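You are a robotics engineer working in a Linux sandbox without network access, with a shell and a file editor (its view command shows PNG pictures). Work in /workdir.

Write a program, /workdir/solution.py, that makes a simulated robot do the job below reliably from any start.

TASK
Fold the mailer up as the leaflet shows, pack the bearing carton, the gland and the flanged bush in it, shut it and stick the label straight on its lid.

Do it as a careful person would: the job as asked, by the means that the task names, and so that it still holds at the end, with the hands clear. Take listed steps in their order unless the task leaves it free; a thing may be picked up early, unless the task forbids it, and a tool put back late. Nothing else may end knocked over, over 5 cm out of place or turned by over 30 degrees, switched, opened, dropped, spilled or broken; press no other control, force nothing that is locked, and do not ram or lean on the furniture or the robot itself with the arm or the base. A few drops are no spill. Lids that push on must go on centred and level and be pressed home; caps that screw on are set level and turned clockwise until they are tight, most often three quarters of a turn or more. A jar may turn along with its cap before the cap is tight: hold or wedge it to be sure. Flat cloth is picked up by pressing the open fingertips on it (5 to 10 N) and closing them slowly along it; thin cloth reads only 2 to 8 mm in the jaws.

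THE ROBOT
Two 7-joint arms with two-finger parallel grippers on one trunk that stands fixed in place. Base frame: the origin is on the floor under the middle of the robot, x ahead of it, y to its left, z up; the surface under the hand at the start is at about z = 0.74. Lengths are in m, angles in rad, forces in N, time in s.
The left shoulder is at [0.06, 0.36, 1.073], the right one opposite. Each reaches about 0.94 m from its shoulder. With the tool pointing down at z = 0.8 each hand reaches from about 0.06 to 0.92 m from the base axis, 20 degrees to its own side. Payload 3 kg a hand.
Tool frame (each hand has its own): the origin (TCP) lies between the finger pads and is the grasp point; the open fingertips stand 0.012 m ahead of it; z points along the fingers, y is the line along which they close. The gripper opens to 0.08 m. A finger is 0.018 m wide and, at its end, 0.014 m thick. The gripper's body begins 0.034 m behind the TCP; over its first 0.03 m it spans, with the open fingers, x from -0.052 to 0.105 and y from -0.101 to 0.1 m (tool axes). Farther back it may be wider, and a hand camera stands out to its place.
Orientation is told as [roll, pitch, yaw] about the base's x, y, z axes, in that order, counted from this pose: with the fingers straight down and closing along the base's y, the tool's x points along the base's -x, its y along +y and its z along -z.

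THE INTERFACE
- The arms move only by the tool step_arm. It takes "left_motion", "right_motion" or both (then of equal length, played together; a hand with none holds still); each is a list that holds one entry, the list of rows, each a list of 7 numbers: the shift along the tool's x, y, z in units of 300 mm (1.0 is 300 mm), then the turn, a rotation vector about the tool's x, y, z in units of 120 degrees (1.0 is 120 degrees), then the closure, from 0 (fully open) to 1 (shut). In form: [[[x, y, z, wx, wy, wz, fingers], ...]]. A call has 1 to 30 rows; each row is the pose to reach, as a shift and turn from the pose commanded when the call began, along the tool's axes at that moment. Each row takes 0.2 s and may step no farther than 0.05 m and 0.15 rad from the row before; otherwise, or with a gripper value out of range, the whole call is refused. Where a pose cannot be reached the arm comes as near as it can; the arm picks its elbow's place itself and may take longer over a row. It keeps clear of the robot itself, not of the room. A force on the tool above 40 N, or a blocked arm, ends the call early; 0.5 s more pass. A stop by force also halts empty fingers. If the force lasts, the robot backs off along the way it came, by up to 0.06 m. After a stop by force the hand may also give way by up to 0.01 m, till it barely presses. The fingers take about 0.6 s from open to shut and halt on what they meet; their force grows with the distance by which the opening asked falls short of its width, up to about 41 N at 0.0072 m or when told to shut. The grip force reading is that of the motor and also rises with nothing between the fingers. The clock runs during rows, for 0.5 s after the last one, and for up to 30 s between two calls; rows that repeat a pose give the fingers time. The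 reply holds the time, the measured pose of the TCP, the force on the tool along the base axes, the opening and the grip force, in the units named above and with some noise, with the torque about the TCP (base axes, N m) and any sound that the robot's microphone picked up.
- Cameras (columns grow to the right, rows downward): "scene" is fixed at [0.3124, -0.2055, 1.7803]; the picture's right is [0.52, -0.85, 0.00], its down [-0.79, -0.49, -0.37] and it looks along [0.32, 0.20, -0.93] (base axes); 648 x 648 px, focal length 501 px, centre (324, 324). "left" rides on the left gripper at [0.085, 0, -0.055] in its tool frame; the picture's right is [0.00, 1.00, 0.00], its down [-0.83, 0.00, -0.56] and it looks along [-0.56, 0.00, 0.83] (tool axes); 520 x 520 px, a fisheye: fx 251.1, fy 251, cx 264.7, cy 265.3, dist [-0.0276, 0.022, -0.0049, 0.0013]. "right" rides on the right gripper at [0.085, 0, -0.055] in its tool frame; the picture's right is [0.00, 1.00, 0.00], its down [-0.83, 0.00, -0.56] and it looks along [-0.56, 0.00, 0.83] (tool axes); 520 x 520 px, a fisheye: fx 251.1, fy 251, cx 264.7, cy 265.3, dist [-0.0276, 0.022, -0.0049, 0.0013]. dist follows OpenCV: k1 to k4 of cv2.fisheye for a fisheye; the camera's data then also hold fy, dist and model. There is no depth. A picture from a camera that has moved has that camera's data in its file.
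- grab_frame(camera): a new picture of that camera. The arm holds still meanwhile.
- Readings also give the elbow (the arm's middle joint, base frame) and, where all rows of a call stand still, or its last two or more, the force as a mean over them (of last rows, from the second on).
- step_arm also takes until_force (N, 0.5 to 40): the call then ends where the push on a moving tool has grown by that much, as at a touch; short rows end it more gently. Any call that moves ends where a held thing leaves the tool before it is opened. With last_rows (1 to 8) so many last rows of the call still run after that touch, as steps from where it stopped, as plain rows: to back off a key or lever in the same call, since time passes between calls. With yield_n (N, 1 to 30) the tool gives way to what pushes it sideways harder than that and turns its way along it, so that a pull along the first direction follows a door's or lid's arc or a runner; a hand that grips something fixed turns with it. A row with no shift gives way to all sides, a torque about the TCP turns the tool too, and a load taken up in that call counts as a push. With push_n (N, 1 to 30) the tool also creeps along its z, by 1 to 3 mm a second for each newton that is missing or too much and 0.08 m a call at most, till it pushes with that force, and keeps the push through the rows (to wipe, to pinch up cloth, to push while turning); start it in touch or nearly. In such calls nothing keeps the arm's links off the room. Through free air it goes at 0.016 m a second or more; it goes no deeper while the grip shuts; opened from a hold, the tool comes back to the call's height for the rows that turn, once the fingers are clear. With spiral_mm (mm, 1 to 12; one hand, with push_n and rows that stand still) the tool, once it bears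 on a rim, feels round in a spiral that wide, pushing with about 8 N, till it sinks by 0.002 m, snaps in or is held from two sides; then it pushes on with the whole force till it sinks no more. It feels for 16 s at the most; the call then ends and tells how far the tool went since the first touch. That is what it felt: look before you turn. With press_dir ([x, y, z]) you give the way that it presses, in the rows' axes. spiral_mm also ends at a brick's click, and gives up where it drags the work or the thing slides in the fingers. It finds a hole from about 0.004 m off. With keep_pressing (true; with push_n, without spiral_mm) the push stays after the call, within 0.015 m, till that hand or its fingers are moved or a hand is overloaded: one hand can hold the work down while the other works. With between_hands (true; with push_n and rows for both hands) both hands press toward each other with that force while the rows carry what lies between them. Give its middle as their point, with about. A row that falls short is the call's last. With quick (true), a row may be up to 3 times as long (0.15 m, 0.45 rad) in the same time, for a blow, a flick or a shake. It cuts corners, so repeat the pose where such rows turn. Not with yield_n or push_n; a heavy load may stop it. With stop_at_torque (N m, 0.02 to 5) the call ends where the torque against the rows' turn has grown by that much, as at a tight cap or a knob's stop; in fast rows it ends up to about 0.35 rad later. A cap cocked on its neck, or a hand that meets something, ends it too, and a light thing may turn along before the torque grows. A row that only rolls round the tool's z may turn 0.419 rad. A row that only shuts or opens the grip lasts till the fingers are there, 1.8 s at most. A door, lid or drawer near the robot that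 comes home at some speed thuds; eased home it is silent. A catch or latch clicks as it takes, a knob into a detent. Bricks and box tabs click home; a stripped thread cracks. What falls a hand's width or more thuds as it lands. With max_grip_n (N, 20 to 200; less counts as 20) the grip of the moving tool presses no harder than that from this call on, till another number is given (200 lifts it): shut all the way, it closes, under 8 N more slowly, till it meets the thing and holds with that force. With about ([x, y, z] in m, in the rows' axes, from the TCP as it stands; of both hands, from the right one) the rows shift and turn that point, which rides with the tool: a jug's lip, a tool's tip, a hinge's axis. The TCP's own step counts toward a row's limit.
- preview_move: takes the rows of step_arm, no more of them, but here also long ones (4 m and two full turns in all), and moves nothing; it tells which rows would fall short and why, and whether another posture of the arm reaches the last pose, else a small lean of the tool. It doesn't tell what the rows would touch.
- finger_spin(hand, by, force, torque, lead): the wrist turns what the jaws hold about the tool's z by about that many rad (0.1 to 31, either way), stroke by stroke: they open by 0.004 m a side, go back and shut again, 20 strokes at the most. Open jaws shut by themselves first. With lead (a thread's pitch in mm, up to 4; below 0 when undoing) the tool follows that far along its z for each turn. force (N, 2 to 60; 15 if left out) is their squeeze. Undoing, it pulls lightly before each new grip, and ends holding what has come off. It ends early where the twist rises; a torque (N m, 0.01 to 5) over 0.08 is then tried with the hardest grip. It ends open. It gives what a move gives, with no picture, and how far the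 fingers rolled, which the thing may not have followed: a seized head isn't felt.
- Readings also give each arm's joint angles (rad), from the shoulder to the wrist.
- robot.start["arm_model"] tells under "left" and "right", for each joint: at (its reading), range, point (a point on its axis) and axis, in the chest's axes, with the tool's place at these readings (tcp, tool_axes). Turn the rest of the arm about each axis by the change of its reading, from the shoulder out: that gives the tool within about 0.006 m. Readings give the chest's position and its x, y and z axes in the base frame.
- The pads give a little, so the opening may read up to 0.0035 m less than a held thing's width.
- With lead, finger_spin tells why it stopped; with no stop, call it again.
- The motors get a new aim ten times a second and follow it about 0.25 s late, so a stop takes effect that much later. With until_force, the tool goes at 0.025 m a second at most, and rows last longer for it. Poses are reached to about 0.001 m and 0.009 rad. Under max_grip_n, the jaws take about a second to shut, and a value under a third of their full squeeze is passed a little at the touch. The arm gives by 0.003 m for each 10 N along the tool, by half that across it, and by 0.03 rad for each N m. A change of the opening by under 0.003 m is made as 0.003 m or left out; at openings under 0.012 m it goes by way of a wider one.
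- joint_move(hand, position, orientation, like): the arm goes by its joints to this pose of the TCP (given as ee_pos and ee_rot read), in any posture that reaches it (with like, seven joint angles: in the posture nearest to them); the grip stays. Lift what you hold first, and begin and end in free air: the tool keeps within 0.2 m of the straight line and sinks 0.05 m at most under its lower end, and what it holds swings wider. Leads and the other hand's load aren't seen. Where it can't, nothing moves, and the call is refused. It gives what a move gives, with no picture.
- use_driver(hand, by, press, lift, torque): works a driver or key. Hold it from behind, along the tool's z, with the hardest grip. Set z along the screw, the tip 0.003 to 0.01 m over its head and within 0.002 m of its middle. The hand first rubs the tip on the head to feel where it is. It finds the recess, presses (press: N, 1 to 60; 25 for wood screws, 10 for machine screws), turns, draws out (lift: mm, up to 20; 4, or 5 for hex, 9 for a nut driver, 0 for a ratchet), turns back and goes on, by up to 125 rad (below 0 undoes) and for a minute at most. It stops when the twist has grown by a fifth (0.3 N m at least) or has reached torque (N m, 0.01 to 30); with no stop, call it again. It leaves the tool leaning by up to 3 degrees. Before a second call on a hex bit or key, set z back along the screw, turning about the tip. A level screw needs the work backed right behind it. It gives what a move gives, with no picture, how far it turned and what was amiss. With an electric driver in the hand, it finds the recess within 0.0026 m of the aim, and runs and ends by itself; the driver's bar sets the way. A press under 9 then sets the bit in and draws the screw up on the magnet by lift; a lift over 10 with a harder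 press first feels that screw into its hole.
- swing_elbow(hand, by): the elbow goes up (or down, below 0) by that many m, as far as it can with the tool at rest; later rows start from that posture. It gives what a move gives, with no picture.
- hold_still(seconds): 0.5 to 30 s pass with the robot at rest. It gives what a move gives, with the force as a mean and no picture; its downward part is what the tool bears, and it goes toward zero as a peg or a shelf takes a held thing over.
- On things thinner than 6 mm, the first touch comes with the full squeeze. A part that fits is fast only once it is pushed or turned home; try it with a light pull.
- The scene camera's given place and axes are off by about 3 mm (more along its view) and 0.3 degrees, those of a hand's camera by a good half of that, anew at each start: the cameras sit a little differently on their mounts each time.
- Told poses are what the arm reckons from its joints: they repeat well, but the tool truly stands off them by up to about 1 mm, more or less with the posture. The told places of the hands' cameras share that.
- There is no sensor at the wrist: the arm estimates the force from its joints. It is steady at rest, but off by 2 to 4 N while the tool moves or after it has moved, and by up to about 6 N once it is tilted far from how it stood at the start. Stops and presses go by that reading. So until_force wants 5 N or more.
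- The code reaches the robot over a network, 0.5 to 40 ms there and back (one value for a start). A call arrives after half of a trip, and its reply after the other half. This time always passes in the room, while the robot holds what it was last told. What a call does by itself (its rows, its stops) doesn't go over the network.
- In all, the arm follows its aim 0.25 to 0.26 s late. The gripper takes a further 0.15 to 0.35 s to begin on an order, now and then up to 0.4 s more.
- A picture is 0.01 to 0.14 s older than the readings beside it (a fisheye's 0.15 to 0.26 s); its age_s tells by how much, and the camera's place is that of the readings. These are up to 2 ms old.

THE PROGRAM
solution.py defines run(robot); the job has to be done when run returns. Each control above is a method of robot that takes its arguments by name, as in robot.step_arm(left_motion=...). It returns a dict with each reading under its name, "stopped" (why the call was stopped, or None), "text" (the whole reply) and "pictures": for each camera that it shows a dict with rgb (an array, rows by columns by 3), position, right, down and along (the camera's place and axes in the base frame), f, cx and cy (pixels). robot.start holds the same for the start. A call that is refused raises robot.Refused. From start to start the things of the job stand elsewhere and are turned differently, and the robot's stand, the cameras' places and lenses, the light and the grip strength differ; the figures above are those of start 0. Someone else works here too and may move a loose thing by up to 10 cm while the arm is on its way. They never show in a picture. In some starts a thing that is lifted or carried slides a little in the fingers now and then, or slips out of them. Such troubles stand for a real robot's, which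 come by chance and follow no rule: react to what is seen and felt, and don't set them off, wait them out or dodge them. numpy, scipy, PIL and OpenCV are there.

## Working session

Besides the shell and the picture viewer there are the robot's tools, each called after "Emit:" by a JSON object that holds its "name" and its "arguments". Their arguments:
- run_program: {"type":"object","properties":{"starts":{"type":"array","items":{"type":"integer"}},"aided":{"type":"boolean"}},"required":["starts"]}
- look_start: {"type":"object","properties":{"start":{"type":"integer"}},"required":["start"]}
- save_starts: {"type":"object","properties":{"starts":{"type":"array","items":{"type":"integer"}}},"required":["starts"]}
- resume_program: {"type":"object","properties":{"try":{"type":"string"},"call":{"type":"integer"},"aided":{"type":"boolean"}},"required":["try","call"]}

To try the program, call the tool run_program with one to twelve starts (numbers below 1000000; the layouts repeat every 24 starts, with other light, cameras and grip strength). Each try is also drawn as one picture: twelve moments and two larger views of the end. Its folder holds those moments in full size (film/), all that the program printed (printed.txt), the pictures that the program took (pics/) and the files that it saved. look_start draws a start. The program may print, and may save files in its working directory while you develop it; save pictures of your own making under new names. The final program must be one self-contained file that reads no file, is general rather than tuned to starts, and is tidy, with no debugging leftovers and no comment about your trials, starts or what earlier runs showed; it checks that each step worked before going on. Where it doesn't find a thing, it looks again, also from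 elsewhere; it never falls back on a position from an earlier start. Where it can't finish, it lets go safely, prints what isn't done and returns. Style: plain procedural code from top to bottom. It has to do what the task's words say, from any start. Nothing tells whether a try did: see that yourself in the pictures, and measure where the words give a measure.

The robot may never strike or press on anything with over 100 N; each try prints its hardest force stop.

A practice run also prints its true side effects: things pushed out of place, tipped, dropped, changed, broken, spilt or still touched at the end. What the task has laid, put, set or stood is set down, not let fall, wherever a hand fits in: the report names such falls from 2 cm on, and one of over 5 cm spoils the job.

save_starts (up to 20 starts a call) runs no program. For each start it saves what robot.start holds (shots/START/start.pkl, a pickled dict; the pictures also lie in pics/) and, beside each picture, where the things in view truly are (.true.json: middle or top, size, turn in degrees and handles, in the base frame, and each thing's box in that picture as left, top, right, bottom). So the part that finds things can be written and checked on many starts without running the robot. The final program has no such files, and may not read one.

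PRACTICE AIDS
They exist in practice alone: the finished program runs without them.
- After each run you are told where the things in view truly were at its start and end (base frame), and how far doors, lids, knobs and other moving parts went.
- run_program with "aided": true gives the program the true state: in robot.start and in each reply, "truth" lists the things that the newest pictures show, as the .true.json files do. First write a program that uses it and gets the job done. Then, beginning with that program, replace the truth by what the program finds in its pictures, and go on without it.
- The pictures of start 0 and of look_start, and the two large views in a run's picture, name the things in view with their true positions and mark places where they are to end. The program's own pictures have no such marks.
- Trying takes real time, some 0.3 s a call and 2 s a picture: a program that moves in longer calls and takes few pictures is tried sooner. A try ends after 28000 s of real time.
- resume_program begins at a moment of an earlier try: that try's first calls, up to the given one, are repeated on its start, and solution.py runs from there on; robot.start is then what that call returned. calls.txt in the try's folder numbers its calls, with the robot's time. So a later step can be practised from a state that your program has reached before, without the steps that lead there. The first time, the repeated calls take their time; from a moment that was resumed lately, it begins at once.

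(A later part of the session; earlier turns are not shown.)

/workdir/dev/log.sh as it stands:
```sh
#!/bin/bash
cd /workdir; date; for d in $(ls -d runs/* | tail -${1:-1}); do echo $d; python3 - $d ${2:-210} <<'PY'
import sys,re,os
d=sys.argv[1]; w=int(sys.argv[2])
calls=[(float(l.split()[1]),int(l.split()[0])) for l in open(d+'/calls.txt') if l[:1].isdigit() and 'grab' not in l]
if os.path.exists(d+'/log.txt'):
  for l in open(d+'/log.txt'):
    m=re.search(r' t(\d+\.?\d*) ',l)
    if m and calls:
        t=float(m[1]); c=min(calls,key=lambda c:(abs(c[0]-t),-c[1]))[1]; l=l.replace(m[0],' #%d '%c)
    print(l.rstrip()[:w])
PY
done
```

Emit:
{"name": "run_program", "arguments": {"starts": [48,49,50,51,55,56], "aided": true}}

```text
start 48: the program ran to its end; ended at 518 s after 314 calls; force stops 0; side effects: none; picture: runs/102_start48/film.png
truly, at the start (base frame, m): mailer middle [0.538, -0.005, 0.741], turned -115.0 degrees; bearing carton middle [0.711, 0.175, 0.748], turned 6.0 degrees; mailer inside top [0.542, -0.007, 0.743], turned -115.0 degrees; gland middle [0.427, 0.275, 0.748], turned -87.0 degrees; flanged bush middle [0.621, 0.316, 0.749], turned 151.0 degrees; label middle [0.665, -0.417, 0.815], turned -54.0 degrees; mailer right back ear middle [0.569, -0.153, 0.741], turned to 0.0 degrees (shut 90.0, open 0.0); mailer right outer wall middle [0.483, -0.124, 0.741], turned to -0.0 degrees (shut 90.0, open 0.0); mailer right wall top middle [0.468, -0.157, 0.741], turned to 0.0 degrees (shut 90.0, open 0.0); mailer right inner wall middle [0.453, -0.189, 0.741], turned to 0.0 degrees (shut 90.0, open 0.0); mailer right lid wing middle [0.657, -0.183, 0.741], turned to 0.0 degrees (shut 90.0, open 0.0); mailer left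 front ear middle [0.508, 0.143, 0.741], turned to -0.0 degrees (shut 90.0, open 0.0); mailer back wall middle [0.622, -0.044, 0.741], turned to -0.0 degrees (shut 90.0, open 0.0); mailer left inner wall middle [0.624, 0.178, 0.741], turned to 0.0 degrees (shut 90.0, open 0.0); mailer left wall top middle [0.609, 0.146, 0.741], turned to 0.0 degrees (shut 90.0, open 0.0); mailer left outer wall middle [0.594, 0.114, 0.741], turned to -0.0 degrees (shut 90.0, open 0.0)
truly, at the end (base frame, m): mailer middle [0.492, 0.095, 0.741], turned -90.0 degrees; label middle [0.493, 0.095, 0.806], turned -89.0 degrees; mailer left wall top middle [0.492, 0.19, 0.807], turned to 84.8 degrees (shut 90.0, open 0.0); label feeder middle [0.7, -0.392, 0.777], turned -54.0 degrees; mailer left outer wall middle [0.492, 0.194, 0.774], turned to 89.6 degrees (shut 90.0, open 0.0); mailer left inner wall middle [0.492, 0.187, 0.775], turned to 94.5 degrees (shut 90.0, open 0.0); mailer left lid wing middle [0.493, 0.182, 0.78], turned to 90.4 degrees (shut 90.0, open 0.0); mailer lid middle [0.493, 0.095, 0.804], turned to 91.5 degrees (shut 90.0, open 0.0); mailer front wall middle [0.433, 0.095, 0.774], turned to 89.4 degrees (shut 90.0, open 0.0); mailer tuck flap middle [0.436, 0.095, 0.773], turned to 88.1 degrees (shut 90.0, open 0.0); mailer back wall middle [0.551, 0.095, 0.774], turned to 90.8 degrees (shut 90.0, open 0.0)
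truly, parts that move: mailer right back ear turns from 90 (shut) to 0 (open) degrees: 0 at the start, 0 to 172 on the way, 89.5 at the end; mailer right outer wall turns from 90 (shut) to 0 (open) degrees: -0 at the start, -0 to 90.4 on the way, 89.6 at the end; mailer right wall top turns from 90 (shut) to 0 (open) degrees: 0 at the start, 0 to 89.2 on the way, 89.1 at the end; mailer right inner wall turns from 90 (shut) to 0 (open) degrees: 0 at the start, 0 to 107.8 on the way, 90.2 at the end; mailer right lid wing turns from 90 (shut) to 0 (open) degrees: 0 at the start, 0 to 172 on the way, 103.2 at the end; mailer left front ear turns from 90 (shut) to 0 (open) degrees: -0 at the start, -0 to 169.3 on the way, 89.5 at the end; mailer back wall turns from 90 (shut) to 0 (open) degrees: -0 at the start, -0 to 91.4 on the way, 90.8 at the end; mailer left inner wall turns from 90 (shut) to 0 (open) degrees: 0 at the start, 0 to 111.7 on the way, 94.5 at the end
The mailer is folded, packed, shut and labelled.

start 49: the program ran to its end; ended at 646 s after 383 calls; force stops 2, the hardest at 40 N; side effects: none; picture: runs/102_start49/film.png
truly, at the start (base frame, m): mailer middle [0.579, -0.236, 0.741], turned -8.0 degrees; bearing carton middle [0.45, 0.166, 0.748], turned -34.0 degrees; mailer inside top [0.58, -0.232, 0.743], turned -8.0 degrees; gland middle [0.652, 0.284, 0.748], turned 131.0 degrees; flanged bush middle [0.396, 0.071, 0.749], turned 149.0 degrees; label middle [0.435, -0.415, 0.815], turned -119.0 degrees; mailer front wall middle [0.567, -0.326, 0.741], turned to 0.0 degrees (shut 90.0, open 0.0); mailer left front ear middle [0.447, -0.308, 0.741], turned to -0.0 degrees (shut 90.0, open 0.0); mailer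 left outer wall middle [0.45, -0.218, 0.741], turned to -0.0 degrees (shut 90.0, open 0.0); label feeder middle [0.473, -0.436, 0.777], turned -119.0 degrees; mailer left wall top middle [0.414, -0.213, 0.741], turned to 0.0 degrees (shut 90.0, open 0.0); mailer back wall middle [0.592, -0.145, 0.741], turned to -0.0 degrees (shut 90.0, open 0.0); mailer left back ear middle [0.472, -0.13, 0.741], turned to 0.0 degrees (shut 90.0, open 0.0); mailer right front ear middle [0.687, -0.342, 0.741], turned to -0.0 degrees (shut 90.0, open 0.0); mailer left inner wall middle [0.379, -0.208, 0.741], turned to 0.0 degrees (shut 90.0, open 0.0); mailer right outer wall middle [0.709, -0.254, 0.741], turned to -0.0 degrees (shut 90.0, open 0.0)
truly, at the end (base frame, m): label middle [0.477, 0.093, 0.806], turned -91.0 degrees; label feeder middle [0.473, -0.436, 0.777], turned -119.0 degrees; mailer left wall top middle [0.482, 0.189, 0.807], turned to 88.3 degrees (shut 90.0, open 0.0); mailer left outer wall middle [0.482, 0.193, 0.774], turned to 89.6 degrees (shut 90.0, open 0.0); mailer left inner wall middle [0.482, 0.186, 0.775], turned to 91.0 degrees (shut 90.0, open 0.0); mailer left lid wing middle [0.483, 0.181, 0.78], turned to 91.2 degrees (shut 90.0, open 0.0); mailer lid middle [0.48, 0.094, 0.804], turned to 91.5 degrees (shut 90.0, open 0.0); mailer front wall middle [0.42, 0.096, 0.774], turned to 89.3 degrees (shut 90.0, open 0.0); mailer tuck flap middle [0.423, 0.096, 0.773], turned to 88.1 degrees (shut 90.0, open 0.0); mailer back wall middle [0.538, 0.092, 0.774], turned to 90.8 degrees (shut 90.0, open 0.0)
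truly, parts that move: mailer front wall turns from 90 (shut) to 0 (open) degrees: 0 at the start, 0 to 92.3 on the way, 89.3 at the end; mailer left front ear turns from 90 (shut) to 0 (open) degrees: -0 at the start, -0 to 172 on the way, 89.5 at the end; mailer left outer wall turns from 90 (shut) to 0 (open) degrees: -0 at the start, -0 to 90.4 on the way, 89.6 at the end; mailer left wall top turns from 90 (shut) to 0 (open) degrees: 0 at the start, 0 to 88.6 on the way, 88.3 at the end; mailer back wall turns from 90 (shut) to 0 (open) degrees: -0 at the start, -0 to 91.4 on the way, 90.8 at the end; mailer left back ear turns from 90 (shut) to 0 (open) degrees: 0 at the start, 0 to 172 on the way, 89.5 at the end; mailer right front ear turns from 90 (shut) to 0 (open) degrees: -0 at the start, -0 to 168.4 on the way, 89.5 at the end; mailer left inner wall turns from 90 (shut) to 0 (open) degrees: 0 at the start, 0 to 108.4 on the way, 91 at the end
Backing off, as a move was stopped: stopped in row 12 (left hand): the force on the tool passed its limit at 40 N (the readings are from after the stop); the commanded pose is now the measured one.
Backing off, as a move was stopped: stopped in row 12 (left hand): the force on the tool passed its limit at 40 N (the readings are from after the stop); the commanded pose is now the measured one.
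The mailer is folded, packed, shut and labelled.

start 50: the program ran to its end; ended at 536 s after 329 calls; force stops 0; side effects: none; picture: runs/102_start50/film.png
truly, at the start (base frame, m): mailer middle [0.526, 0.071, 0.741], turned -106.0 degrees; bearing carton middle [0.702, 0.279, 0.748], turned 161.0 degrees; mailer inside top [0.53, 0.07, 0.743], turned -106.0 degrees; gland middle [0.41, 0.23, 0.748], turned 16.0 degrees; flanged bush middle [0.549, 0.328, 0.749], turned 136.0 degrees; label middle [0.701, -0.293, 0.815], turned -100.0 degrees; mailer right outer wall middle [0.489, -0.054, 0.741], turned to -0.0 degrees (shut 90.0, open 0.0); mailer right wall top middle [0.479, -0.089, 0.741], turned to 0.0 degrees (shut 90.0, open 0.0); mailer right inner wall middle [0.469, -0.123, 0.741], turned to 0.0 degrees (shut 90.0, open 0.0); mailer right front ear middle [0.405, -0.02, 0.741], turned to -0.0 degrees (shut 90.0, open 0.0); mailer right back ear middle [0.578, -0.071, 0.741], turned to 0.0 degrees (shut 90.0, open 0.0); mailer front wall middle [0.439, 0.097, 0.741], turned to 0.0 degrees (shut 90.0, open 0.0); mailer back wall middle [0.614, 0.045, 0.741], turned to -0.0 degrees (shut 90.0, open 0.0); mailer right lid wing middle [0.669, -0.087, 0.741], turned to 0.0 degrees (shut 90.0, open 0.0); mailer lid middle [0.7, 0.02, 0.741], turned to -0.0 degrees (shut 90.0, open 0.0); mailer left inner wall middle [0.583, 0.265, 0.741], turned to 0.0 degrees (shut 90.0, open 0.0)
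truly, at the end (base frame, m): mailer middle [0.489, 0.093, 0.741], turned -90.0 degrees; label middle [0.488, 0.093, 0.806], turned -90.0 degrees; mailer left wall top middle [0.489, 0.189, 0.807], turned to 82.7 degrees (shut 90.0, open 0.0); mailer left outer wall middle [0.489, 0.192, 0.774], turned to 89.6 degrees (shut 90.0, open 0.0); mailer left inner wall middle [0.489, 0.185, 0.775], turned to 96.6 degrees (shut 90.0, open 0.0); mailer left lid wing middle [0.49, 0.18, 0.78], turned to 91.5 degrees (shut 90.0, open 0.0); label feeder middle [0.743, -0.301, 0.777], turned -100.0 degrees; mailer lid middle [0.49, 0.093, 0.804], turned to 91.5 degrees (shut 90.0, open 0.0); mailer front wall middle [0.43, 0.094, 0.774], turned to 89.4 degrees (shut 90.0, open 0.0); mailer tuck flap middle [0.433, 0.093, 0.773], turned to 88.1 degrees (shut 90.0, open 0.0); mailer back wall middle [0.548, 0.093, 0.774], turned to 90.8 degrees (shut 90.0, open 0.0)
truly, parts that move: mailer right outer wall turns from 90 (shut) to 0 (open) degrees: -0 at the start, -0 to 90.4 on the way, 89.6 at the end; mailer right wall top turns from 90 (shut) to 0 (open) degrees: 0 at the start, 0 to 89.1 on the way, 89 at the end; mailer right inner wall turns from 90 (shut) to 0 (open) degrees: 0 at the start, 0 to 108.2 on the way, 90.3 at the end; mailer right front ear turns from 90 (shut) to 0 (open) degrees: -0 at the start, -0 to 169.8 on the way, 89.5 at the end; mailer right back ear turns from 90 (shut) to 0 (open) degrees: 0 at the start, 0 to 172 on the way, 89.5 at the end; mailer front wall turns from 90 (shut) to 0 (open) degrees: 0 at the start, 0 to 92.3 on the way, 89.4 at the end; mailer back wall turns from 90 (shut) to 0 (open) degrees: -0 at the start, -0 to 91.2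 on the way, 90.8 at the end; mailer right lid wing turns from 90 (shut) to 0 (open) degrees: 0 at the start, 0 to 172 on the way, 103.2 at the end
The mailer is folded, packed, shut and labelled.

start 51: the program ran to its end; ended at 289 s after 178 calls; force stops 1, the hardest at 53 N; side effects: sp box front is still touched; sp box left inner is still touched; sp box right back ear is still touched; picture: runs/102_start51/film.png
truly, at the start (base frame, m): mailer middle [0.42, -0.025, 0.741], turned -78.0 degrees; bearing carton middle [0.373, 0.286, 0.748], turned 179.0 degrees; mailer inside top [0.424, -0.024, 0.743], turned -78.0 degrees; gland middle [0.671, 0.185, 0.748], turned 23.0 degrees; flanged bush middle [0.461, 0.268, 0.749], turned -13.0 degrees; label middle [0.624, -0.402, 0.815], turned -85.0 degrees; mailer right back ear middle [0.534, -0.125, 0.741], turned to 0.0 degrees (shut 90.0, open 0.0); mailer right wall top middle [0.455, -0.188, 0.741], turned to 0.0 degrees (shut 90.0, open 0.0); mailer right lid wing middle [0.622, -0.096, 0.741], turned to 0.0 degrees (shut 90.0, open 0.0); mailer right outer wall middle [0.448, -0.153, 0.741], turned to -0.0 degrees (shut 90.0, open 0.0); mailer right inner wall middle [0.463, -0.223, 0.741], turned to 0.0 degrees (shut 90.0, open 0.0); mailer back wall middle [0.51, -0.006, 0.741], turned to -0.0 degrees (shut 90.0, open 0.0); mailer lid middle [0.598, 0.013, 0.741], turned to -0.0 degrees (shut 90.0, open 0.0); mailer right front ear middle [0.358, -0.162, 0.741], turned to -0.0 degrees (shut 90.0, open 0.0); label feeder middle [0.666, -0.399, 0.777], turned -85.0 degrees; mailer tuck flap middle [0.682, 0.031, 0.741], turned to -0.0 degrees (shut 90.0, open 0.0)
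truly, at the end (base frame, m): mailer middle [0.472, 0.087, 0.741], turned -88.0 degrees; bearing carton middle [0.381, 0.5, 0.748], turned -156.0 degrees; mailer inside top [0.476, 0.087, 0.743], turned -88.0 degrees; gland middle [0.66, 0.32, 0.748], turned 26.0 degrees; flanged bush middle [0.542, 0.42, 0.749], turned 19.0 degrees; label middle [0.624, -0.402, 0.815], turned -85.0 degrees; mailer left wall top middle [0.469, 0.176, 0.808], turned to 48.5 degrees (shut 90.0, open 0.0); mailer right front ear middle [0.435, -0.01, 0.777], turned to 86.5 degrees (shut 90.0, open 0.0); mailer left inner wall middle [0.47, 0.142, 0.805], turned to 45.4 degrees (shut 90.0, open 0.0); mailer left outer wall middle [0.469, 0.182, 0.774], turned to 95.5 degrees (shut 90.0, open 0.0); mailer left front ear middle [0.426, 0.166, 0.777], turned to 123.6 degrees (shut 90.0, open 0.0); mailer left back ear middle [0.516, 0.175, 0.779], turned to 109.5 degrees (shut 90.0, open 0.0); mailer front wall middle [0.406, 0.085, 0.773], turned to 78.0 degrees (shut 90.0, open 0.0); mailer right outer wall middle [0.476, -0.044, 0.742], turned to 0.4 degrees (shut 90.0, open 0.0); mailer right back ear middle [0.52, -0.007, 0.78], turned to 88.4 degrees (shut 90.0, open 0.0); mailer right wall top middle [0.477, -0.08, 0.742], turned to 0.4 degrees (shut 90.0, open 0.0)
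truly, parts that move: mailer right back ear turns from 90 (shut) to 0 (open) degrees: 0 at the start, 0 to 172 on the way, 88.4 at the end; mailer right wall top turns from 90 (shut) to 0 (open) degrees: 0 at the start, 0 to 0.4 on the way, 0.4 at the end; mailer right lid wing turns from 90 (shut) to 0 (open) degrees: 0 at the start, 0 to 1.4 on the way, 1.3 at the end; mailer right outer wall turns from 90 (shut) to 0 (open) degrees: -0 at the start, -0 to 7.6 on the way, 0.4 at the end; mailer right inner wall turns from 90 (shut) to 0 (open) degrees: 0 at the start, 0 to 0.1 on the way, 0.1 at the end; mailer back wall turns from 90 (shut) to 0 (open) degrees: -0 at the start, -0 to 89.2 on the way, 73.3 at the end; mailer lid turns from 90 (shut) to 0 (open) degrees: -0 at the start, -0 to -0 on the way, 0 at the end; mailer right front ear turns from 90 (shut) to 0 (open) degrees: -0 at the start, -0 to 168.7 on the way, 86.5 at the end
Stopped, as a move was stopped: stopped in row 6 (left hand): the force on the tool passed its limit at 53 N (the readings are from after the stop); the commanded pose is now the measured one. Not done: folding the mailer up, packing the parts, shutting the lid, sticking the label on.

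start 55: the program ran to its end; ended at 300 s after 161 calls; force stops 0; side effects: sp box left inner is still touched; sp box right front ear is still touched; sp box right back ear is still touched; picture: runs/102_start55/film.png
truly, at the start (base frame, m): mailer middle [0.478, 0.029, 0.741], turned -155.0 degrees; bearing carton middle [0.515, 0.269, 0.748], turned 4.0 degrees; mailer inside top [0.48, 0.025, 0.743], turned -155.0 degrees; gland middle [0.583, 0.348, 0.748], turned -145.0 degrees; flanged bush middle [0.41, 0.2, 0.749], turned 53.0 degrees; label middle [0.452, -0.41, 0.815], turned -89.0 degrees; mailer lid middle [0.554, -0.136, 0.741], turned to -0.0 degrees (shut 90.0, open 0.0); mailer back wall middle [0.517, -0.054, 0.741], turned to -0.0 degrees (shut 90.0, open 0.0); mailer right lid wing middle [0.454, -0.183, 0.741], turned to 0.0 degrees (shut 90.0, open 0.0); mailer tuck flap middle [0.59, -0.214, 0.741], turned to -0.0 degrees (shut 90.0, open 0.0); mailer left lid wing middle [0.655, -0.09, 0.741], turned to 0.0 degrees (shut 90.0, open 0.0); mailer right back ear middle [0.406, -0.104, 0.741], turned to 0.0 degrees (shut 90.0, open 0.0); mailer left back ear middle [0.626, -0.002, 0.741], turned to 0.0 degrees (shut 90.0, open 0.0); mailer right outer wall middle [0.359, -0.026, 0.741], turned to -0.0 degrees (shut 90.0, open 0.0); mailer left outer wall middle [0.597, 0.084, 0.741], turned to -0.0 degrees (shut 90.0, open 0.0); mailer right wall top middle [0.327, -0.041, 0.741], turned to -0.0 degrees (shut 90.0, open 0.0)
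truly, at the end (base frame, m): mailer middle [0.492, 0.089, 0.741], turned -90.0 degrees; bearing carton middle [0.679, 0.32, 0.748], turned -4.0 degrees; mailer inside top [0.496, 0.089, 0.743], turned -90.0 degrees; gland middle [0.6, 0.4, 0.748], turned -146.0 degrees; flanged bush middle [0.402, 0.44, 0.749], turned 96.0 degrees; mailer left outer wall middle [0.492, 0.188, 0.774], turned to 89.0 degrees (shut 90.0, open 0.0); mailer left inner wall middle [0.492, 0.175, 0.777], turned to 93.1 degrees (shut 90.0, open 0.0); mailer left front ear middle [0.455, 0.184, 0.776], turned to 89.3 degrees (shut 90.0, open 0.0); mailer left wall top middle [0.492, 0.185, 0.807], turned to 75.0 degrees (shut 90.0, open 0.0); mailer right front ear middle [0.455, -0.008, 0.776], turned to 85.1 degrees (shut 90.0, open 0.0); mailer left back ear middle [0.525, 0.184, 0.773], turned to 89.5 degrees (shut 90.0, open 0.0); mailer front wall middle [0.429, 0.089, 0.773], turned to 83.0 degrees (shut 90.0, open 0.0); mailer right outer wall middle [0.491, -0.042, 0.742], turned to 0.2 degrees (shut 90.0, open 0.0); mailer right back ear middle [0.525, -0.007, 0.773], turned to 87.8 degrees (shut 90.0, open 0.0); mailer right wall top middle [0.491, -0.078, 0.742], turned to 0.8 degrees (shut 90.0, open 0.0); mailer left lid wing middle [0.554, 0.2, 0.865], turned to 1.3 degrees (shut 90.0, open 0.0)
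truly, parts that move: mailer lid turns from 90 (shut) to 0 (open) degrees: -0 at the start, -0 to 0.1 on the way, -0 at the end; mailer back wall turns from 90 (shut) to 0 (open) degrees: -0 at the start, -0 to 90.1 on the way, 88 at the end; mailer right lid wing turns from 90 (shut) to 0 (open) degrees: 0 at the start, 0 to 1.4 on the way, 1.3 at the end; mailer tuck flap turns from 90 (shut) to 0 (open) degrees: -0 at the start, -0 to -0 on the way, -0 at the end; mailer left lid wing turns from 90 (shut) to 0 (open) degrees: 0 at the start, 0 to 1.4 on the way, 1.3 at the end; mailer right back ear turns from 90 (shut) to 0 (open) degrees: 0 at the start, 0 to 172 on the way, 87.8 at the end; mailer left back ear turns from 90 (shut) to 0 (open) degrees: 0 at the start, 0 to 172 on the way, 89.5 at the end; mailer right outer wall turns from 90 (shut) to 0 (open) degrees: -0 at the start, -0 to 7.3 on the way, 0.2 at the end
Stopped, as the tabs of the left side did not click. Not done: folding the mailer up, packing the parts, shutting the lid, sticking the label on.

start 56: the program ran to its end; ended at 301 s after 172 calls; force stops 0; side effects: sp box left side is still touched; sp box left inner is still touched; sp box right front ear is still touched; picture: runs/102_start56/film.png
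truly, at the start (base frame, m): mailer middle [0.374, -0.058, 0.741], turned -84.0 degrees; bearing carton middle [0.39, 0.258, 0.748], turned -103.0 degrees; mailer inside top [0.378, -0.058, 0.743], turned -84.0 degrees; gland middle [0.359, 0.349, 0.748], turned -136.0 degrees; flanged bush middle [0.485, 0.229, 0.749], turned -106.0 degrees; label middle [0.595, -0.417, 0.815], turned -64.0 degrees; leaflet middle [0.868, -0.099, 0.873], turned -94.0 degrees; mailer right lid wing middle [0.567, -0.148, 0.741], turned to 0.0 degrees (shut 90.0, open 0.0); mailer tuck flap middle [0.64, -0.028, 0.741], turned to -0.0 degrees (shut 90.0, open 0.0); mailer lid middle [0.554, -0.038, 0.741], turned to -0.0 degrees (shut 90.0, open 0.0); label feeder middle [0.633, -0.398, 0.777], turned -64.0 degrees; mailer right back ear middle [0.477, -0.168, 0.741], turned to 0.0 degrees (shut 90.0, open 0.0); mailer left lid wing middle [0.543, 0.073, 0.741], turned to 0.0 degrees (shut 90.0, open 0.0); mailer left back ear middle [0.45, 0.073, 0.741], turned to 0.0 degrees (shut 90.0, open 0.0); mailer back wall middle [0.465, -0.048, 0.741], turned to -0.0 degrees (shut 90.0, open 0.0); mailer left inner wall middle [0.351, 0.143, 0.741], turned to 0.0 degrees (shut 90.0, open 0.0)
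truly, at the end (base frame, m): mailer middle [0.479, 0.094, 0.741], turned -89.0 degrees; bearing carton middle [0.552, 0.421, 0.748], turned -83.0 degrees; mailer inside top [0.483, 0.094, 0.743], turned -89.0 degrees; gland middle [0.392, 0.48, 0.748], turned -130.0 degrees; flanged bush middle [0.614, 0.321, 0.749], turned -109.0 degrees; label middle [0.595, -0.417, 0.815], turned -64.0 degrees; mailer left inner wall middle [0.478, 0.177, 0.78], turned to 100.9 degrees (shut 90.0, open 0.0); mailer left outer wall middle [0.478, 0.193, 0.774], turned to 89.1 degrees (shut 90.0, open 0.0); mailer left front ear middle [0.441, 0.189, 0.776], turned to 89.4 degrees (shut 90.0, open 0.0); mailer right front ear middle [0.441, -0.008, 0.776], turned to 75.2 degrees (shut 90.0, open 0.0); mailer left wall top middle [0.478, 0.19, 0.808], turned to 60.8 degrees (shut 90.0, open 0.0); mailer left back ear middle [0.516, 0.189, 0.776], turned to 89.4 degrees (shut 90.0, open 0.0); mailer front wall middle [0.415, 0.093, 0.773], turned to 81.1 degrees (shut 90.0, open 0.0); mailer right outer wall middle [0.48, -0.037, 0.742], turned to 0.0 degrees (shut 90.0, open 0.0); mailer right back ear middle [0.518, -0.002, 0.776], turned to 88.2 degrees (shut 90.0, open 0.0); mailer right wall top middle [0.481, -0.073, 0.742], turned to 0.6 degrees (shut 90.0, open 0.0)
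truly, parts that move: mailer right lid wing turns from 90 (shut) to 0 (open) degrees: 0 at the start, 0 to 1.4 on the way, 1.4 at the end; mailer tuck flap turns from 90 (shut) to 0 (open) degrees: -0 at the start, -0 to -0 on the way, -0 at the end; mailer lid turns from 90 (shut) to 0 (open) degrees: -0 at the start, -0 to 0.1 on the way, -0 at the end; mailer right back ear turns from 90 (shut) to 0 (open) degrees: 0 at the start, 0 to 172 on the way, 88.2 at the end; mailer left lid wing turns from 90 (shut) to 0 (open) degrees: 0 at the start, 0 to 1.4 on the way, 1.3 at the end; mailer left back ear turns from 90 (shut) to 0 (open) degrees: 0 at the start, 0 to 172 on the way, 89.4 at the end; mailer back wall turns from 90 (shut) to 0 (open) degrees: -0 at the start, -0.1 to 90.4 on the way, 87.5 at the end; mailer left inner wall turns from 90 (shut) to 0 (open) degrees: 0 at the start, 0 to 118 on the way, 100.9 at the end
Stopped, as the tabs of the left side did not click. Not done: folding the mailer up, packing the parts, shutting the lid, sticking the label on.
```

```bash
cd /workdir; dev/log.sh 6 230 | grep -E "^(Sat|Sun|runs|STOP|TROUBLE|ATTEMPT|back up|clamped|off fw|loose|up |a170|closed|pushed|palm)" | sed -E 's/\(the readings.*\[\]//; s/ M\(.*//' | cut -c1-175
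```

```text
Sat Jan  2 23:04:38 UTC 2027
runs/102_start48
back up fw 78.5 bw 85.8 #115 L(-95.7 8.9 43.0) F(-5 4 -1) g3.0 R(77.0 -68.1 34.1) F(4 -2 0) g3.0
clamped fw 92.3 bw 87.0 #116 L(-96.6 9.1 43.0) F(-4 5 -1) g3.0 R(76.7 -57.5 36.1) F(5 -8 11) g3.0
off fw 91.7 bw 86.6 #118 L(-94.9 7.2 113.3) F(-1 -0 1) g30.0 R(75.0 -55.8 36.1) F(2 -4 10) g3.0
loose fw 84.0 bw 88.6 #131 L(-180.7 -27.5 232.1) F(-0 2 0) g79.4 R(77.0 -60.1 34.8) F(1 -4 11) g8.1
up #133 L(-126.8 -6.0 116.3) F(-1 -0 1) g40.2 R(77.4 -59.9 34.9) F(1 -3 11) g7.8
a170 [90.4 70.2 9.2 tabX 26.6 z 80.4] fw 83.7 bw 88.3 #134 L(-97.6 -5.2 79.6) F(-3 1 4) g40.2 R(77.4 -59.8 34.9) F(2 -3 11) g7.8
closed [90.3 68.3 111.7 tabX 92.1 z 2.9] fw 83.1 bw 87.7 #135 L(-95.7 -5.3 37.3) F(3 1 7) g10.5 R(77.0 -59.7 35.2) F(1 -3 12) g7.8
pushed [90.3 74.8 105.4 tabX 92.1 z 2.2] fw 83.2 bw 87.7 #136 L(-95.5 -4.9 35.7) F(5 0 2) g10.5 R(77.1 -59.6 35.1) F(1 -3 12) g7.8
palm [89.6 85.0 94.4 tabX 90.9 z 1.1] fw 86.0 bw 88.3 #137 L(-95.6 -5.5 37.3) F(-0 0 1) g23.5 R(77.0 -60.2 34.5) F(2 -4 10) g7.8
up #162 L(-76.5 -61.4 46.2) F(-1 0 1) g2.7 R(126.5 -4.6 115.8) F(3 1 0) g39.7
a170 [90.4 67.8 8.9 tabX 27.3 z 83.7] fw 87.7 bw 88.9 #163 L(-77.0 -61.5 46.1) F(-3 -0 0) g3.0 R(97.5 -4.8 80.8) F(4 1 4) g39.7
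closed [90.3 72.3 107.8 tabX 92.0 z 2.5] fw 87.4 bw 88.9 #164 L(-75.2 -61.4 46.3) F(2 2 0) g3.0 R(95.3 -4.2 38.8) F(-1 -1 5) g10.5
pushed [90.4 80.2 100.1 tabX 92.0 z 1.6] fw 87.5 bw 88.9 #165 L(-75.3 -61.4 46.3) F(2 2 1) g3.0 R(95.1 -4.4 37.2) F(-2 1 4) g10.5
palm [89.6 89.2 90.1 tabX 90.8 z 0.7] fw 88.4 bw 90.0 #166 L(-76.4 -61.6 46.1) F(-0 -0 0) g3.0 R(95.4 -4.5 37.7) F(0 -0 -2) g23.5
STOP stopped in row 5 (left hand): the held thing left the tool; the commanded pose is now the  [] [[2.735, -0.934, -2.091, 1.651, -0.374, 1.562, -0.785], [0.583, 0.508, -0.14
runs/102_start49
STOP stopped in row 12 (left hand): the force on the tool passed its limit at 40 N (the reading [] [[-0.108, 0.51, 0.646, 2.602, 0.696, -0.04, -1.792], [2.239, 0.845, -1.101, 
ATTEMPT raise_front_wall a move was stopped: stopped in row 12 (left hand): the force on the tool passed its limit at 40 N (the readings are from after the stop); the commande
STOP stopped in row 12 (left hand): the force on the tool passed its limit at 40 N (the reading [] [[0.754, 0.6, -0.309, 2.18, 0.445, 0.417, -1.482], [2.608, -1.216, -1.963, 2
ATTEMPT fold_back_ear a move was stopped: stopped in row 12 (left hand): the force on the tool passed its limit at 40 N (the readings are from after the stop); the commanded p
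back up fw 78.5 bw 86.4 #153 L(-96.0 9.5 44.1) F(-3 3 0) g2.9 R(76.3 -67.4 34.3) F(3 -5 -2) g2.9
clamped fw 92.3 bw 87.2 #154 L(-96.1 10.8 43.9) F(-2 5 -2) g2.9 R(76.2 -57.9 36.1) F(8 -11 13) g2.9
off fw 91.8 bw 87.1 #156 L(-95.1 8.4 113.6) F(1 -0 -1) g30.0 R(75.1 -56.3 35.3) F(1 -5 12) g2.9
loose fw 84.5 bw 89.6 #169 L(-180.9 -25.9 232.3) F(-1 -0 -1) g79.7 R(76.0 -60.1 34.6) F(0 -4 15) g7.9
up #171 L(-127.4 -5.2 117.2) F(-1 2 0) g39.8 R(76.0 -59.2 34.6) F(-1 -4 16) g7.9
a170 [90.4 69.0 9.3 tabX 26.9 z 81.8] fw 84.6 bw 89.4 #172 L(-98.3 -4.9 80.2) F(-5 -0 2) g39.6 R(76.0 -59.2 34.6) F(0 -4 17) g7.9
closed [90.4 71.8 108.4 tabX 92.2 z 2.6] fw 84.2 bw 89.4 #173 L(-95.2 -4.5 38.1) F(4 -0 6) g10.3 R(76.0 -59.0 34.8) F(1 -4 17) g7.7
pushed [90.4 79.7 100.7 tabX 92.2 z 1.7] fw 84.2 bw 89.4 #174 L(-95.1 -4.3 37.1) F(4 -1 5) g10.6 R(76.1 -59.0 34.8) F(1 -5 17) g7.7
palm [89.6 88.6 90.8 tabX 90.9 z 0.7] fw 85.1 bw 89.4 #175 L(-96.1 -4.8 38.0) F(1 0 0) g23.5 R(76.1 -59.1 34.6) F(1 -5 16) g7.7
up #201 L(-76.7 -60.3 46.8) F(0 1 3) g2.9 R(127.5 -4.6 116.2) F(1 -2 -1) g39.6
a170 [90.4 69.6 8.7 tabX 26.8 z 81.7] fw 87.8 bw 89.4 #202 L(-77.3 -60.2 46.9) F(-2 0 3) g2.9 R(97.5 -4.0 80.0) F(4 -1 2) g39.4
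closed [90.3 69.5 110.6 tabX 92.1 z 2.8] fw 87.7 bw 89.4 #203 L(-75.5 -60.3 46.7) F(4 1 2) g2.9 R(94.9 -5.0 38.8) F(-1 -5 7) g10.3
pushed [90.4 79.6 100.8 tabX 92.2 z 1.7] fw 87.7 bw 89.4 #204 L(-75.5 -60.3 46.7) F(4 1 2) g2.9 R(95.0 -5.2 37.6) F(-3 -2 6) g10.6
palm [89.6 87.9 91.4 tabX 90.8 z 0.8] fw 88.4 bw 90.0 #205 L(-76.4 -60.3 46.8) F(1 1 3) g2.9 R(95.9 -4.8 38.2) F(1 0 -0) g23.5
STOP stopped in row 4 (left hand): the held thing left the tool; the commanded pose is now the  [] [[1.288, -0.387, -1.656, 2.8, -0.88, 0.483, 0.852], [2.025, -0.787, -1.304, 
STOP stopped in row 5 (left hand): the held thing left the tool; the commanded pose is now the  [] [[2.714, -0.925, -2.065, 1.7, -0.387, 1.55, -0.773], [2.351, -1.447, -1.958,
runs/102_start50
back up fw 78.4 bw 84.6 #132 L(-95.9 9.8 45.0) F(-4 2 3) g2.8 R(76.5 -67.3 35.0) F(-0 -3 -0) g2.8
clamped fw 92.3 bw 85.4 #133 L(-96.3 9.5 44.6) F(-4 4 1) g2.8 R(76.3 -57.6 36.3) F(4 -8 14) g3.0
off fw 91.4 bw 84.9 #135 L(-95.0 7.8 113.2) F(-1 -0 1) g29.8 R(75.1 -55.5 35.9) F(-1 -1 11) g2.8
loose fw 82.9 bw 87.6 #148 L(-180.7 -28.5 231.7) F(-0 -0 -1) g79.6 R(75.8 -59.4 35.1) F(-0 -3 14) g8.4
up #150 L(-127.0 -5.3 116.0) F(-1 -1 0) g39.6 R(75.9 -59.2 35.2) F(-0 -3 14) g8.0
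a170 [90.4 68.5 9.0 tabX 27.1 z 82.7] fw 82.7 bw 87.7 #151 L(-98.0 -5.4 80.0) F(-3 -1 3) g39.4 R(75.9 -59.2 35.2) F(-1 -3 13) g8.0
closed [90.3 68.4 111.6 tabX 92.1 z 2.9] fw 82.7 bw 87.7 #152 L(-95.0 -5.5 37.4) F(4 1 6) g10.6 R(75.3 -59.2 35.2) F(-2 -2 14) g7.8
pushed [90.3 74.3 105.9 tabX 92.1 z 2.3] fw 82.9 bw 87.7 #153 L(-94.9 -5.2 36.4) F(6 1 6) g10.6 R(75.4 -59.1 35.1) F(-2 -2 14) g7.8
palm [89.6 82.9 96.5 tabX 91.0 z 1.4] fw 85.5 bw 88.3 #154 L(-96.1 -5.3 37.4) F(-0 0 -0) g23.6 R(75.4 -59.6 34.7) F(-1 -4 13) g8.0
up #179 L(-75.7 -60.9 46.6) F(-0 -0 1) g2.8 R(126.9 -5.7 116.5) F(-2 1 -1) g39.6
a170 [90.4 67.7 9.3 tabX 27.2 z 83.4] fw 87.7 bw 88.3 #180 L(-76.3 -61.1 46.3) F(-2 -0 1) g2.8 R(97.5 -4.8 80.9) F(2 2 4) g39.2
closed [90.4 71.9 108.2 tabX 92.0 z 2.5] fw 87.3 bw 88.3 #181 L(-74.8 -61.0 46.4) F(3 0 0) g2.8 R(95.2 -5.0 39.4) F(-2 -4 10) g10.4
pushed [90.4 78.4 101.9 tabX 92.1 z 1.8] fw 87.3 bw 88.3 #182 L(-74.8 -61.0 46.4) F(3 0 0) g2.8 R(95.3 -4.7 38.6) F(-4 -4 10) g10.4
palm [89.6 89.1 90.3 tabX 90.9 z 0.7] fw 88.4 bw 90.0 #183 L(-75.8 -61.3 46.3) F(0 -0 0) g2.8 R(95.2 -4.9 37.9) F(-1 -0 -2) g23.6
STOP stopped in row 5 (left hand): the held thing left the tool; the commanded pose is now the  [] [[2.724, -0.932, -2.077, 1.676, -0.382, 1.55, -0.775], [0.735, 0.494, -0.293
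runs/102_start51
STOP stopped in row 8 (left hand): the held thing left the tool; the commanded pose is now the  [] [[-0.176, 0.435, 0.04, 2.416, -0.063, 0.291, 0.047], [-0.026, -0.237, -0.141
back up fw 78.9 bw 83.2 #157 L(-96.1 8.8 44.7) F(-2 3 -0) g2.9 R(76.6 -69.1 36.0) F(3 -3 1) g2.9
clamped fw 92.3 bw 84.0 #158 L(-96.6 8.9 44.4) F(-4 6 -1) g2.9 R(75.9 -58.9 37.0) F(5 -9 16) g2.9
off fw 92.3 bw 83.7 #160 L(-94.6 6.8 113.9) F(1 -1 1) g29.9 R(75.0 -56.4 37.0) F(-2 -2 10) g2.9
loose fw 79.4 bw 73.3 #173 L(-181.0 -26.9 232.9) F(1 1 1) g79.8 R(76.0 -59.2 35.7) F(-1 -2 14) g7.8
up #175 L(-126.8 -5.8 117.8) F(-3 -1 0) g39.8 R(76.0 -59.2 35.8) F(-2 -2 14) g7.8
a170 [95.9 57.1 10.6 tabX 22.3 z 87.8] fw 79.3 bw 73.2 #176 L(-97.8 -6.1 80.4) F(-4 -1 2) g39.7 R(76.0 -59.2 35.8) F(-2 -2 14) g7.8
STOP stopped in row 6 (left hand): the force on the tool passed its limit at 53 N  [[2.489, -0.422, -2.239, 2.588, -0.623, 0.302, 0.792], [0.586, 0.473, 0.218, 2.389, 0.253, 0
TROUBLE a move was stopped: stopped in row 6 (left hand): the force on the tool passed its limit at 53 N (the readings are from after the stop); the commanded pose is now the 
runs/102_start55
back up fw 78.3 bw 85.0 #129 L(-96.9 8.9 43.5) F(-3 4 2) g2.8 R(76.9 -67.6 34.5) F(2 -4 1) g3.2
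clamped fw 92.3 bw 86.0 #130 L(-97.4 9.3 43.5) F(-5 6 1) g2.8 R(76.3 -57.6 36.2) F(4 -9 14) g3.2
off fw 91.6 bw 85.4 #132 L(-94.8 7.5 113.6) F(1 0 1) g29.7 R(74.7 -55.5 36.3) F(-2 -3 11) g2.8
loose fw 83.1 bw 88.2 #145 L(-180.7 -28.0 232.0) F(0 1 2) g79.8 R(76.4 -59.6 35.3) F(-1 -3 13) g8.8
up #147 L(-126.7 -5.5 116.8) F(-0 0 2) g39.5 R(76.6 -59.0 35.2) F(-1 -3 13) g8.4
a170 [90.4 69.9 8.8 tabX 26.7 z 81.2] fw 83.2 bw 88.3 #148 L(-98.0 -5.2 79.9) F(-2 1 4) g39.5 R(76.7 -59.0 35.2) F(-1 -3 13) g8.0
closed [90.4 72.2 108.0 tabX 92.1 z 2.5] fw 82.9 bw 87.7 #149 L(-97.0 -5.4 37.4) F(-1 1 8) g10.5 R(76.8 -58.8 35.2) F(-1 -3 14) g8.0
pushed [90.4 76.2 104.1 tabX 92.1 z 2.1] fw 83.0 bw 87.7 #150 L(-97.0 -4.9 35.8) F(-0 1 7) g10.5 R(76.8 -58.7 35.1) F(-1 -3 14) g8.0
palm [89.0 77.5 89.9 tabX 77.4 z 3.9] fw 83.2 bw 87.7 #151 L(-95.3 -5.2 38.0) F(2 1 1) g23.8 R(76.8 -58.7 35.1) F(-1 -3 13) g7.7
closed [90.4 71.0 109.1 tabX 92.1 z 2.6] fw 82.9 bw 87.7 #152 L(-97.1 -5.2 35.7) F(-1 1 3) g10.9 R(76.6 -58.0 35.3) F(-2 -1 14) g8.0
pushed [90.4 72.1 108.1 tabX 92.1 z 2.5] fw 83.0 bw 87.7 #153 L(-97.0 -5.4 35.6) F(-3 -2 10) g10.9 R(76.6 -58.0 35.3) F(-2 0 13) g7.7
palm [89.0 76.0 91.4 tabX 77.4 z 4.1] fw 83.2 bw 88.3 #154 L(-95.3 -5.2 38.2) F(1 0 1) g24.1 R(76.7 -58.2 35.2) F(-1 -1 13) g7.7
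closed [90.4 69.2 110.8 tabX 92.0 z 2.8] fw 82.8 bw 87.7 #155 L(-96.9 -4.9 36.2) F(-1 -2 6) g10.9 R(76.8 -58.0 35.4) F(-1 -1 14) g7.7
pushed [90.3 71.3 108.8 tabX 92.1 z 2.6] fw 82.9 bw 87.7 #156 L(-97.0 -4.8 35.9) F(2 1 5) g10.9 R(76.9 -58.0 35.4) F(-2 -0 13) g7.7
palm [89.0 75.9 92.1 tabX 78.1 z 3.9] fw 83.1 bw 87.7 #157 L(-95.5 -5.7 37.5) F(1 -1 2) g24.1 R(76.8 -58.1 35.3) F(-1 -1 14) g7.7
closed [90.3 68.5 111.5 tabX 92.1 z 2.9] fw 82.9 bw 87.7 #158 L(-96.7 -5.2 36.4) F(3 1 2) g10.5 R(76.8 -58.1 35.4) F(-1 -1 15) g7.7
pushed [90.4 70.0 110.1 tabX 92.1 z 2.7] fw 82.9 bw 87.7 #159 L(-97.1 -5.3 36.0) F(-0 0 6) g10.5 R(76.7 -58.1 35.4) F(-1 -1 15) g7.7
palm [89.0 75.0 93.1 tabX 78.3 z 4.0] fw 83.0 bw 88.3 #160 L(-95.5 -5.3 37.8) F(1 0 2) g23.8 R(76.7 -58.3 35.4) F(-0 -1 15) g7.7
TROUBLE the tabs of the left side did not click
runs/102_start56
back up fw 78.2 bw 84.7 #139 L(-96.3 9.3 44.2) F(0 3 1) g2.9 R(76.3 -67.3 34.6) F(0 -4 0) g2.9
clamped fw 92.1 bw 85.6 #140 L(-96.8 9.5 43.8) F(-2 5 1) g2.9 R(76.1 -57.3 36.3) F(5 -10 14) g3.0
off fw 91.4 bw 85.4 #142 L(-94.9 7.7 113.3) F(0 0 0) g29.9 R(74.5 -55.7 36.2) F(0 -5 12) g2.9
loose fw 82.5 bw 87.4 #155 L(-181.2 -26.6 232.2) F(-0 1 -0) g80.0 R(76.0 -61.3 35.6) F(1 -3 14) g8.5
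up #157 L(-126.6 -5.0 116.6) F(-2 1 1) g39.8 R(76.2 -60.4 35.4) F(2 -2 15) g8.2
a170 [90.4 68.4 10.2 tabX 26.8 z 81.5] fw 82.5 bw 87.1 #158 L(-98.3 -5.1 80.3) F(-4 -0 4) g39.7 R(76.2 -60.2 35.3) F(2 -2 15) g8.2
STOP stopped in row 15 (left hand): the held thing left the tool; the commanded pose is now the [] [[2.562, -0.627, -2.255, 2.417, -1.129, 0.665, 1.258], [0.391, 0.506, 0.349,
closed [90.2 65.6 114.3 tabX 92.1 z 3.2] fw 82.5 bw 82.5 #160 L(-96.5 -5.5 37.0) F(-1 -0 6) g10.7 R(75.7 -60.4 35.6) F(1 -0 1) g7.8
pushed [90.4 65.9 114.0 tabX 92.1 z 3.2] fw 82.5 bw 82.5 #161 L(-96.3 -5.4 36.9) F(-0 -0 7) g10.6 R(75.7 -60.5 35.6) F(1 0 1) g8.0
palm [89.1 62.5 99.7 tabX 72.3 z 7.2] fw 81.3 bw 81.4 #162 L(-94.5 -5.3 37.7) F(1 -0 -1) g23.8 R(75.6 -60.4 35.7) F(0 -0 2) g7.8
closed [90.2 62.9 116.4 tabX 91.5 z 3.5] fw 81.8 bw 82.0 #163 L(-97.3 -5.4 37.1) F(0 0 3) g11.4 R(75.8 -60.3 35.5) F(1 -0 1) g8.0
pushed [90.3 62.6 117.2 tabX 92.1 z 3.6] fw 82.2 bw 82.0 #164 L(-97.1 -5.4 37.1) F(-1 -0 6) g10.9 R(75.7 -60.3 35.5) F(1 0 1) g8.2
palm [89.1 62.0 99.8 tabX 71.9 z 7.4] fw 81.2 bw 81.4 #165 L(-95.0 -5.6 37.7) F(1 1 0) g24.2 R(75.7 -60.5 35.7) F(0 -1 1) g7.8
closed [90.1 62.1 114.3 tabX 88.2 z 3.7] fw 81.6 bw 81.4 #166 L(-96.6 -5.2 37.1) F(-0 -1 4) g13.6 R(75.7 -60.4 35.5) F(0 -0 1) g8.0
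pushed [90.3 61.7 118.0 tabX 92.0 z 3.6] fw 82.1 bw 82.0 #167 L(-97.1 -5.2 37.2) F(-2 -0 7) g10.7 R(75.7 -60.3 35.6) F(1 1 2) g8.2
palm [89.1 61.1 100.7 tabX 71.9 z 7.5] fw 81.1 bw 81.4 #168 L(-94.7 -4.9 37.8) F(1 0 -0) g24.2 R(75.7 -60.4 35.8) F(1 -1 2) g7.8
closed [90.3 61.9 117.6 tabX 91.8 z 3.6] fw 81.7 bw 82.0 #169 L(-97.0 -5.7 37.2) F(-1 -1 5) g11.2 R(75.8 -60.3 35.5) F(1 0 1) g8.0
pushed [90.3 61.9 117.8 tabX 92.0 z 3.6] fw 82.2 bw 82.0 #170 L(-96.8 -5.7 37.2) F(-0 -1 7) g10.9 R(75.7 -60.4 35.5) F(1 0 1) g8.2
palm [89.1 60.8 100.9 tabX 71.8 z 7.5] fw 81.1 bw 80.8 #171 L(-94.6 -5.7 38.1) F(0 0 0) g24.3 R(75.7 -60.4 35.8) F(0 0 2) g7.8
TROUBLE the tabs of the left side did not click
```

```bash
cd /workdir; dev/log.sh 6 230 | awk '/^runs/{r=$0; print} r~/51|55/' | grep -E "^(runs|ear held|back up|clamped|off fw|tipped|under|level|raised|rest|v[0-9]+ l|loose|up |a170)" | awk '/^runs/{on=0;print} /^ear held/{on=1} on' | cut -c1-175; cat dev/ed.py
```

```text
runs/102_start48
runs/102_start49
runs/102_start50
runs/102_start51
runs/102_start51
ear held #155 L(-94.8 99.1 49.0) F(-0 -0 1) g2.9 R(75.6 -67.3 36.4) F(-1 -0 2) g2.9 M(0.3 -0.3 -0.1)
back up fw 78.9 bw 83.2 #157 L(-96.1 8.8 44.7) F(-2 3 -0) g2.9 R(76.6 -69.1 36.0) F(3 -3 1) g2.9 M(-0.3 -4.1 1.1)
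clamped fw 92.3 bw 84.0 #158 L(-96.6 8.9 44.4) F(-4 6 -1) g2.9 R(75.9 -58.9 37.0) F(5 -9 16) g2.9 M(-0.8 -3.0 1.5)
off fw 92.3 bw 83.7 #160 L(-94.6 6.8 113.9) F(1 -1 1) g29.9 R(75.0 -56.4 37.0) F(-2 -2 10) g2.9 M(-0.9 0.9 0.5)
v25 l #162 fit 5/6/32/25/25 err(-0.7 0.5 -0.1) moved 2.5
tipped #165 L(-215.5 -5.9 60.0) F(0 -0 -1) g79.8 R(80.4 -58.4 39.3) F(-0 -3 12) g2.9 M(2.6 -0.3 0.1) tilt6
under #166 L(-193.1 -6.0 57.5) F(1 1 -1) g79.8 R(80.3 -58.4 39.3) F(-1 -3 11) g2.9 M(2.5 -0.1 0.0) tilt6
level #167 L(-185.2 -5.6 69.1) F(-0 -1 -2) g79.8 R(75.8 -57.8 37.2) F(-1 -1 10) g2.9 M(0.5 0.5 -0.3)
raised #168 L(-57.2 -6.5 121.6) F(-2 1 2) g79.8 R(76.1 -57.7 37.1) F(-0 -2 14) g2.9 M(0.8 0.6 -0.2)
rest #169 L(-201.4 -6.2 185.1) F(1 -1 -1) g79.8 R(76.0 -57.7 37.1) F(-1 -1 12) g2.9 M(0.8 0.4 -0.1)
v26 l #171 fit 4/43/62 err(-0.6 0.6 -0.1) moved 1.1 bw=83/83
loose fw 79.4 bw 73.3 #173 L(-181.0 -26.9 232.9) F(1 1 1) g79.8 R(76.0 -59.2 35.7) F(-1 -2 14) g7.8 M(-0.5 4.5 1.1)
up #175 L(-126.8 -5.8 117.8) F(-3 -1 0) g39.8 R(76.0 -59.2 35.8) F(-2 -2 14) g7.8 M(-0.3 4.6 1.0)
a170 [95.9 57.1 10.6 tabX 22.3 z 87.8] fw 79.3 bw 73.2 #176 L(-97.8 -6.1 80.4) F(-4 -1 2) g39.7 R(76.0 -59.2 35.8) F(-2 -2 14) g7.8 M(-0.4 4.6 1.0)
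runs/102_start55
runs/102_start55
ear held #127 L(-95.2 99.7 48.0) F(-1 0 2) g2.8 R(76.1 -65.6 35.2) F(1 -1 2) g2.8 M(-0.2 0.9 -0.1)
back up fw 78.3 bw 85.0 #129 L(-96.9 8.9 43.5) F(-3 4 2) g2.8 R(76.9 -67.6 34.5) F(2 -4 1) g3.2 M(-0.7 -3.5 1.2)
clamped fw 92.3 bw 86.0 #130 L(-97.4 9.3 43.5) F(-5 6 1) g2.8 R(76.3 -57.6 36.2) F(4 -9 14) g3.2 M(-1.4 -2.3 1.4) tilt1
off fw 91.6 bw 85.4 #132 L(-94.8 7.5 113.6) F(1 0 1) g29.7 R(74.7 -55.5 36.3) F(-2 -3 11) g2.8 M(-2.2 1.6 0.5) tilt1
v20 l #134 fit 8/9/35/28/27 err(-0.6 0.0 0.3) moved 3.7
tipped #137 L(-215.5 -5.6 59.8) F(0 0 1) g79.8 R(81.7 -58.1 38.2) F(-1 -2 11) g2.8 M(3.2 -0.4 0.2) tilt7
under #138 L(-193.4 -5.6 57.2) F(1 0 1) g79.8 R(81.6 -58.0 38.2) F(-1 -2 11) g2.8 M(3.2 -0.2 0.2) tilt7
level #139 L(-185.1 -5.3 68.6) F(2 1 1) g80.1 R(77.3 -57.9 36.4) F(1 -1 11) g2.8 M(0.9 0.6 -0.2) tilt1
raised #140 L(-57.2 -5.1 120.5) F(-1 0 3) g80.1 R(77.2 -57.6 36.2) F(-0 -1 10) g2.8 M(1.1 1.1 -0.3)
rest #141 L(-202.2 -5.4 185.0) F(1 0 2) g79.8 R(77.1 -57.5 36.2) F(-0 -0 9) g2.8 M(0.8 1.2 -0.4)
v21 l #143 fit 8/42/64 err(-0.2 0.1 0.0) moved 2.5
loose fw 83.1 bw 88.2 #145 L(-180.7 -28.0 232.0) F(0 1 2) g79.8 R(76.4 -59.6 35.3) F(-1 -3 13) g8.8 M(0.2 1.7 -0.2)
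up #147 L(-126.7 -5.5 116.8) F(-0 0 2) g39.5 R(76.6 -59.0 35.2) F(-1 -3 13) g8.4 M(0.1 2.5 -0.2)
a170 [90.4 69.9 8.8 tabX 26.7 z 81.2] fw 83.2 bw 88.3 #148 L(-98.0 -5.2 79.9) F(-2 1 4) g39.5 R(76.7 -59.0 35.2) F(-1 -3 13) g8.0 M(0.1 2.7 -0.1)
runs/102_start56
def sub(path, old, new, count=1):
    path='/workdir/src/%s.py'%path
    s=open(path).read(); assert s.count(old)>=1,(path,old[:60]); assert count==0 or s.count(old)==1,('many',path,old[:60]); open(path,'w').write(s.replace(old,new))
def between(path, a, b, new):
    path='/workdir/src/%s.py'%path
    s=open(path).read(); i=s.index(a); j=s.index(b,i) if b else len(s); open(path,'w').write(s[:i]+new+s[j:])
```

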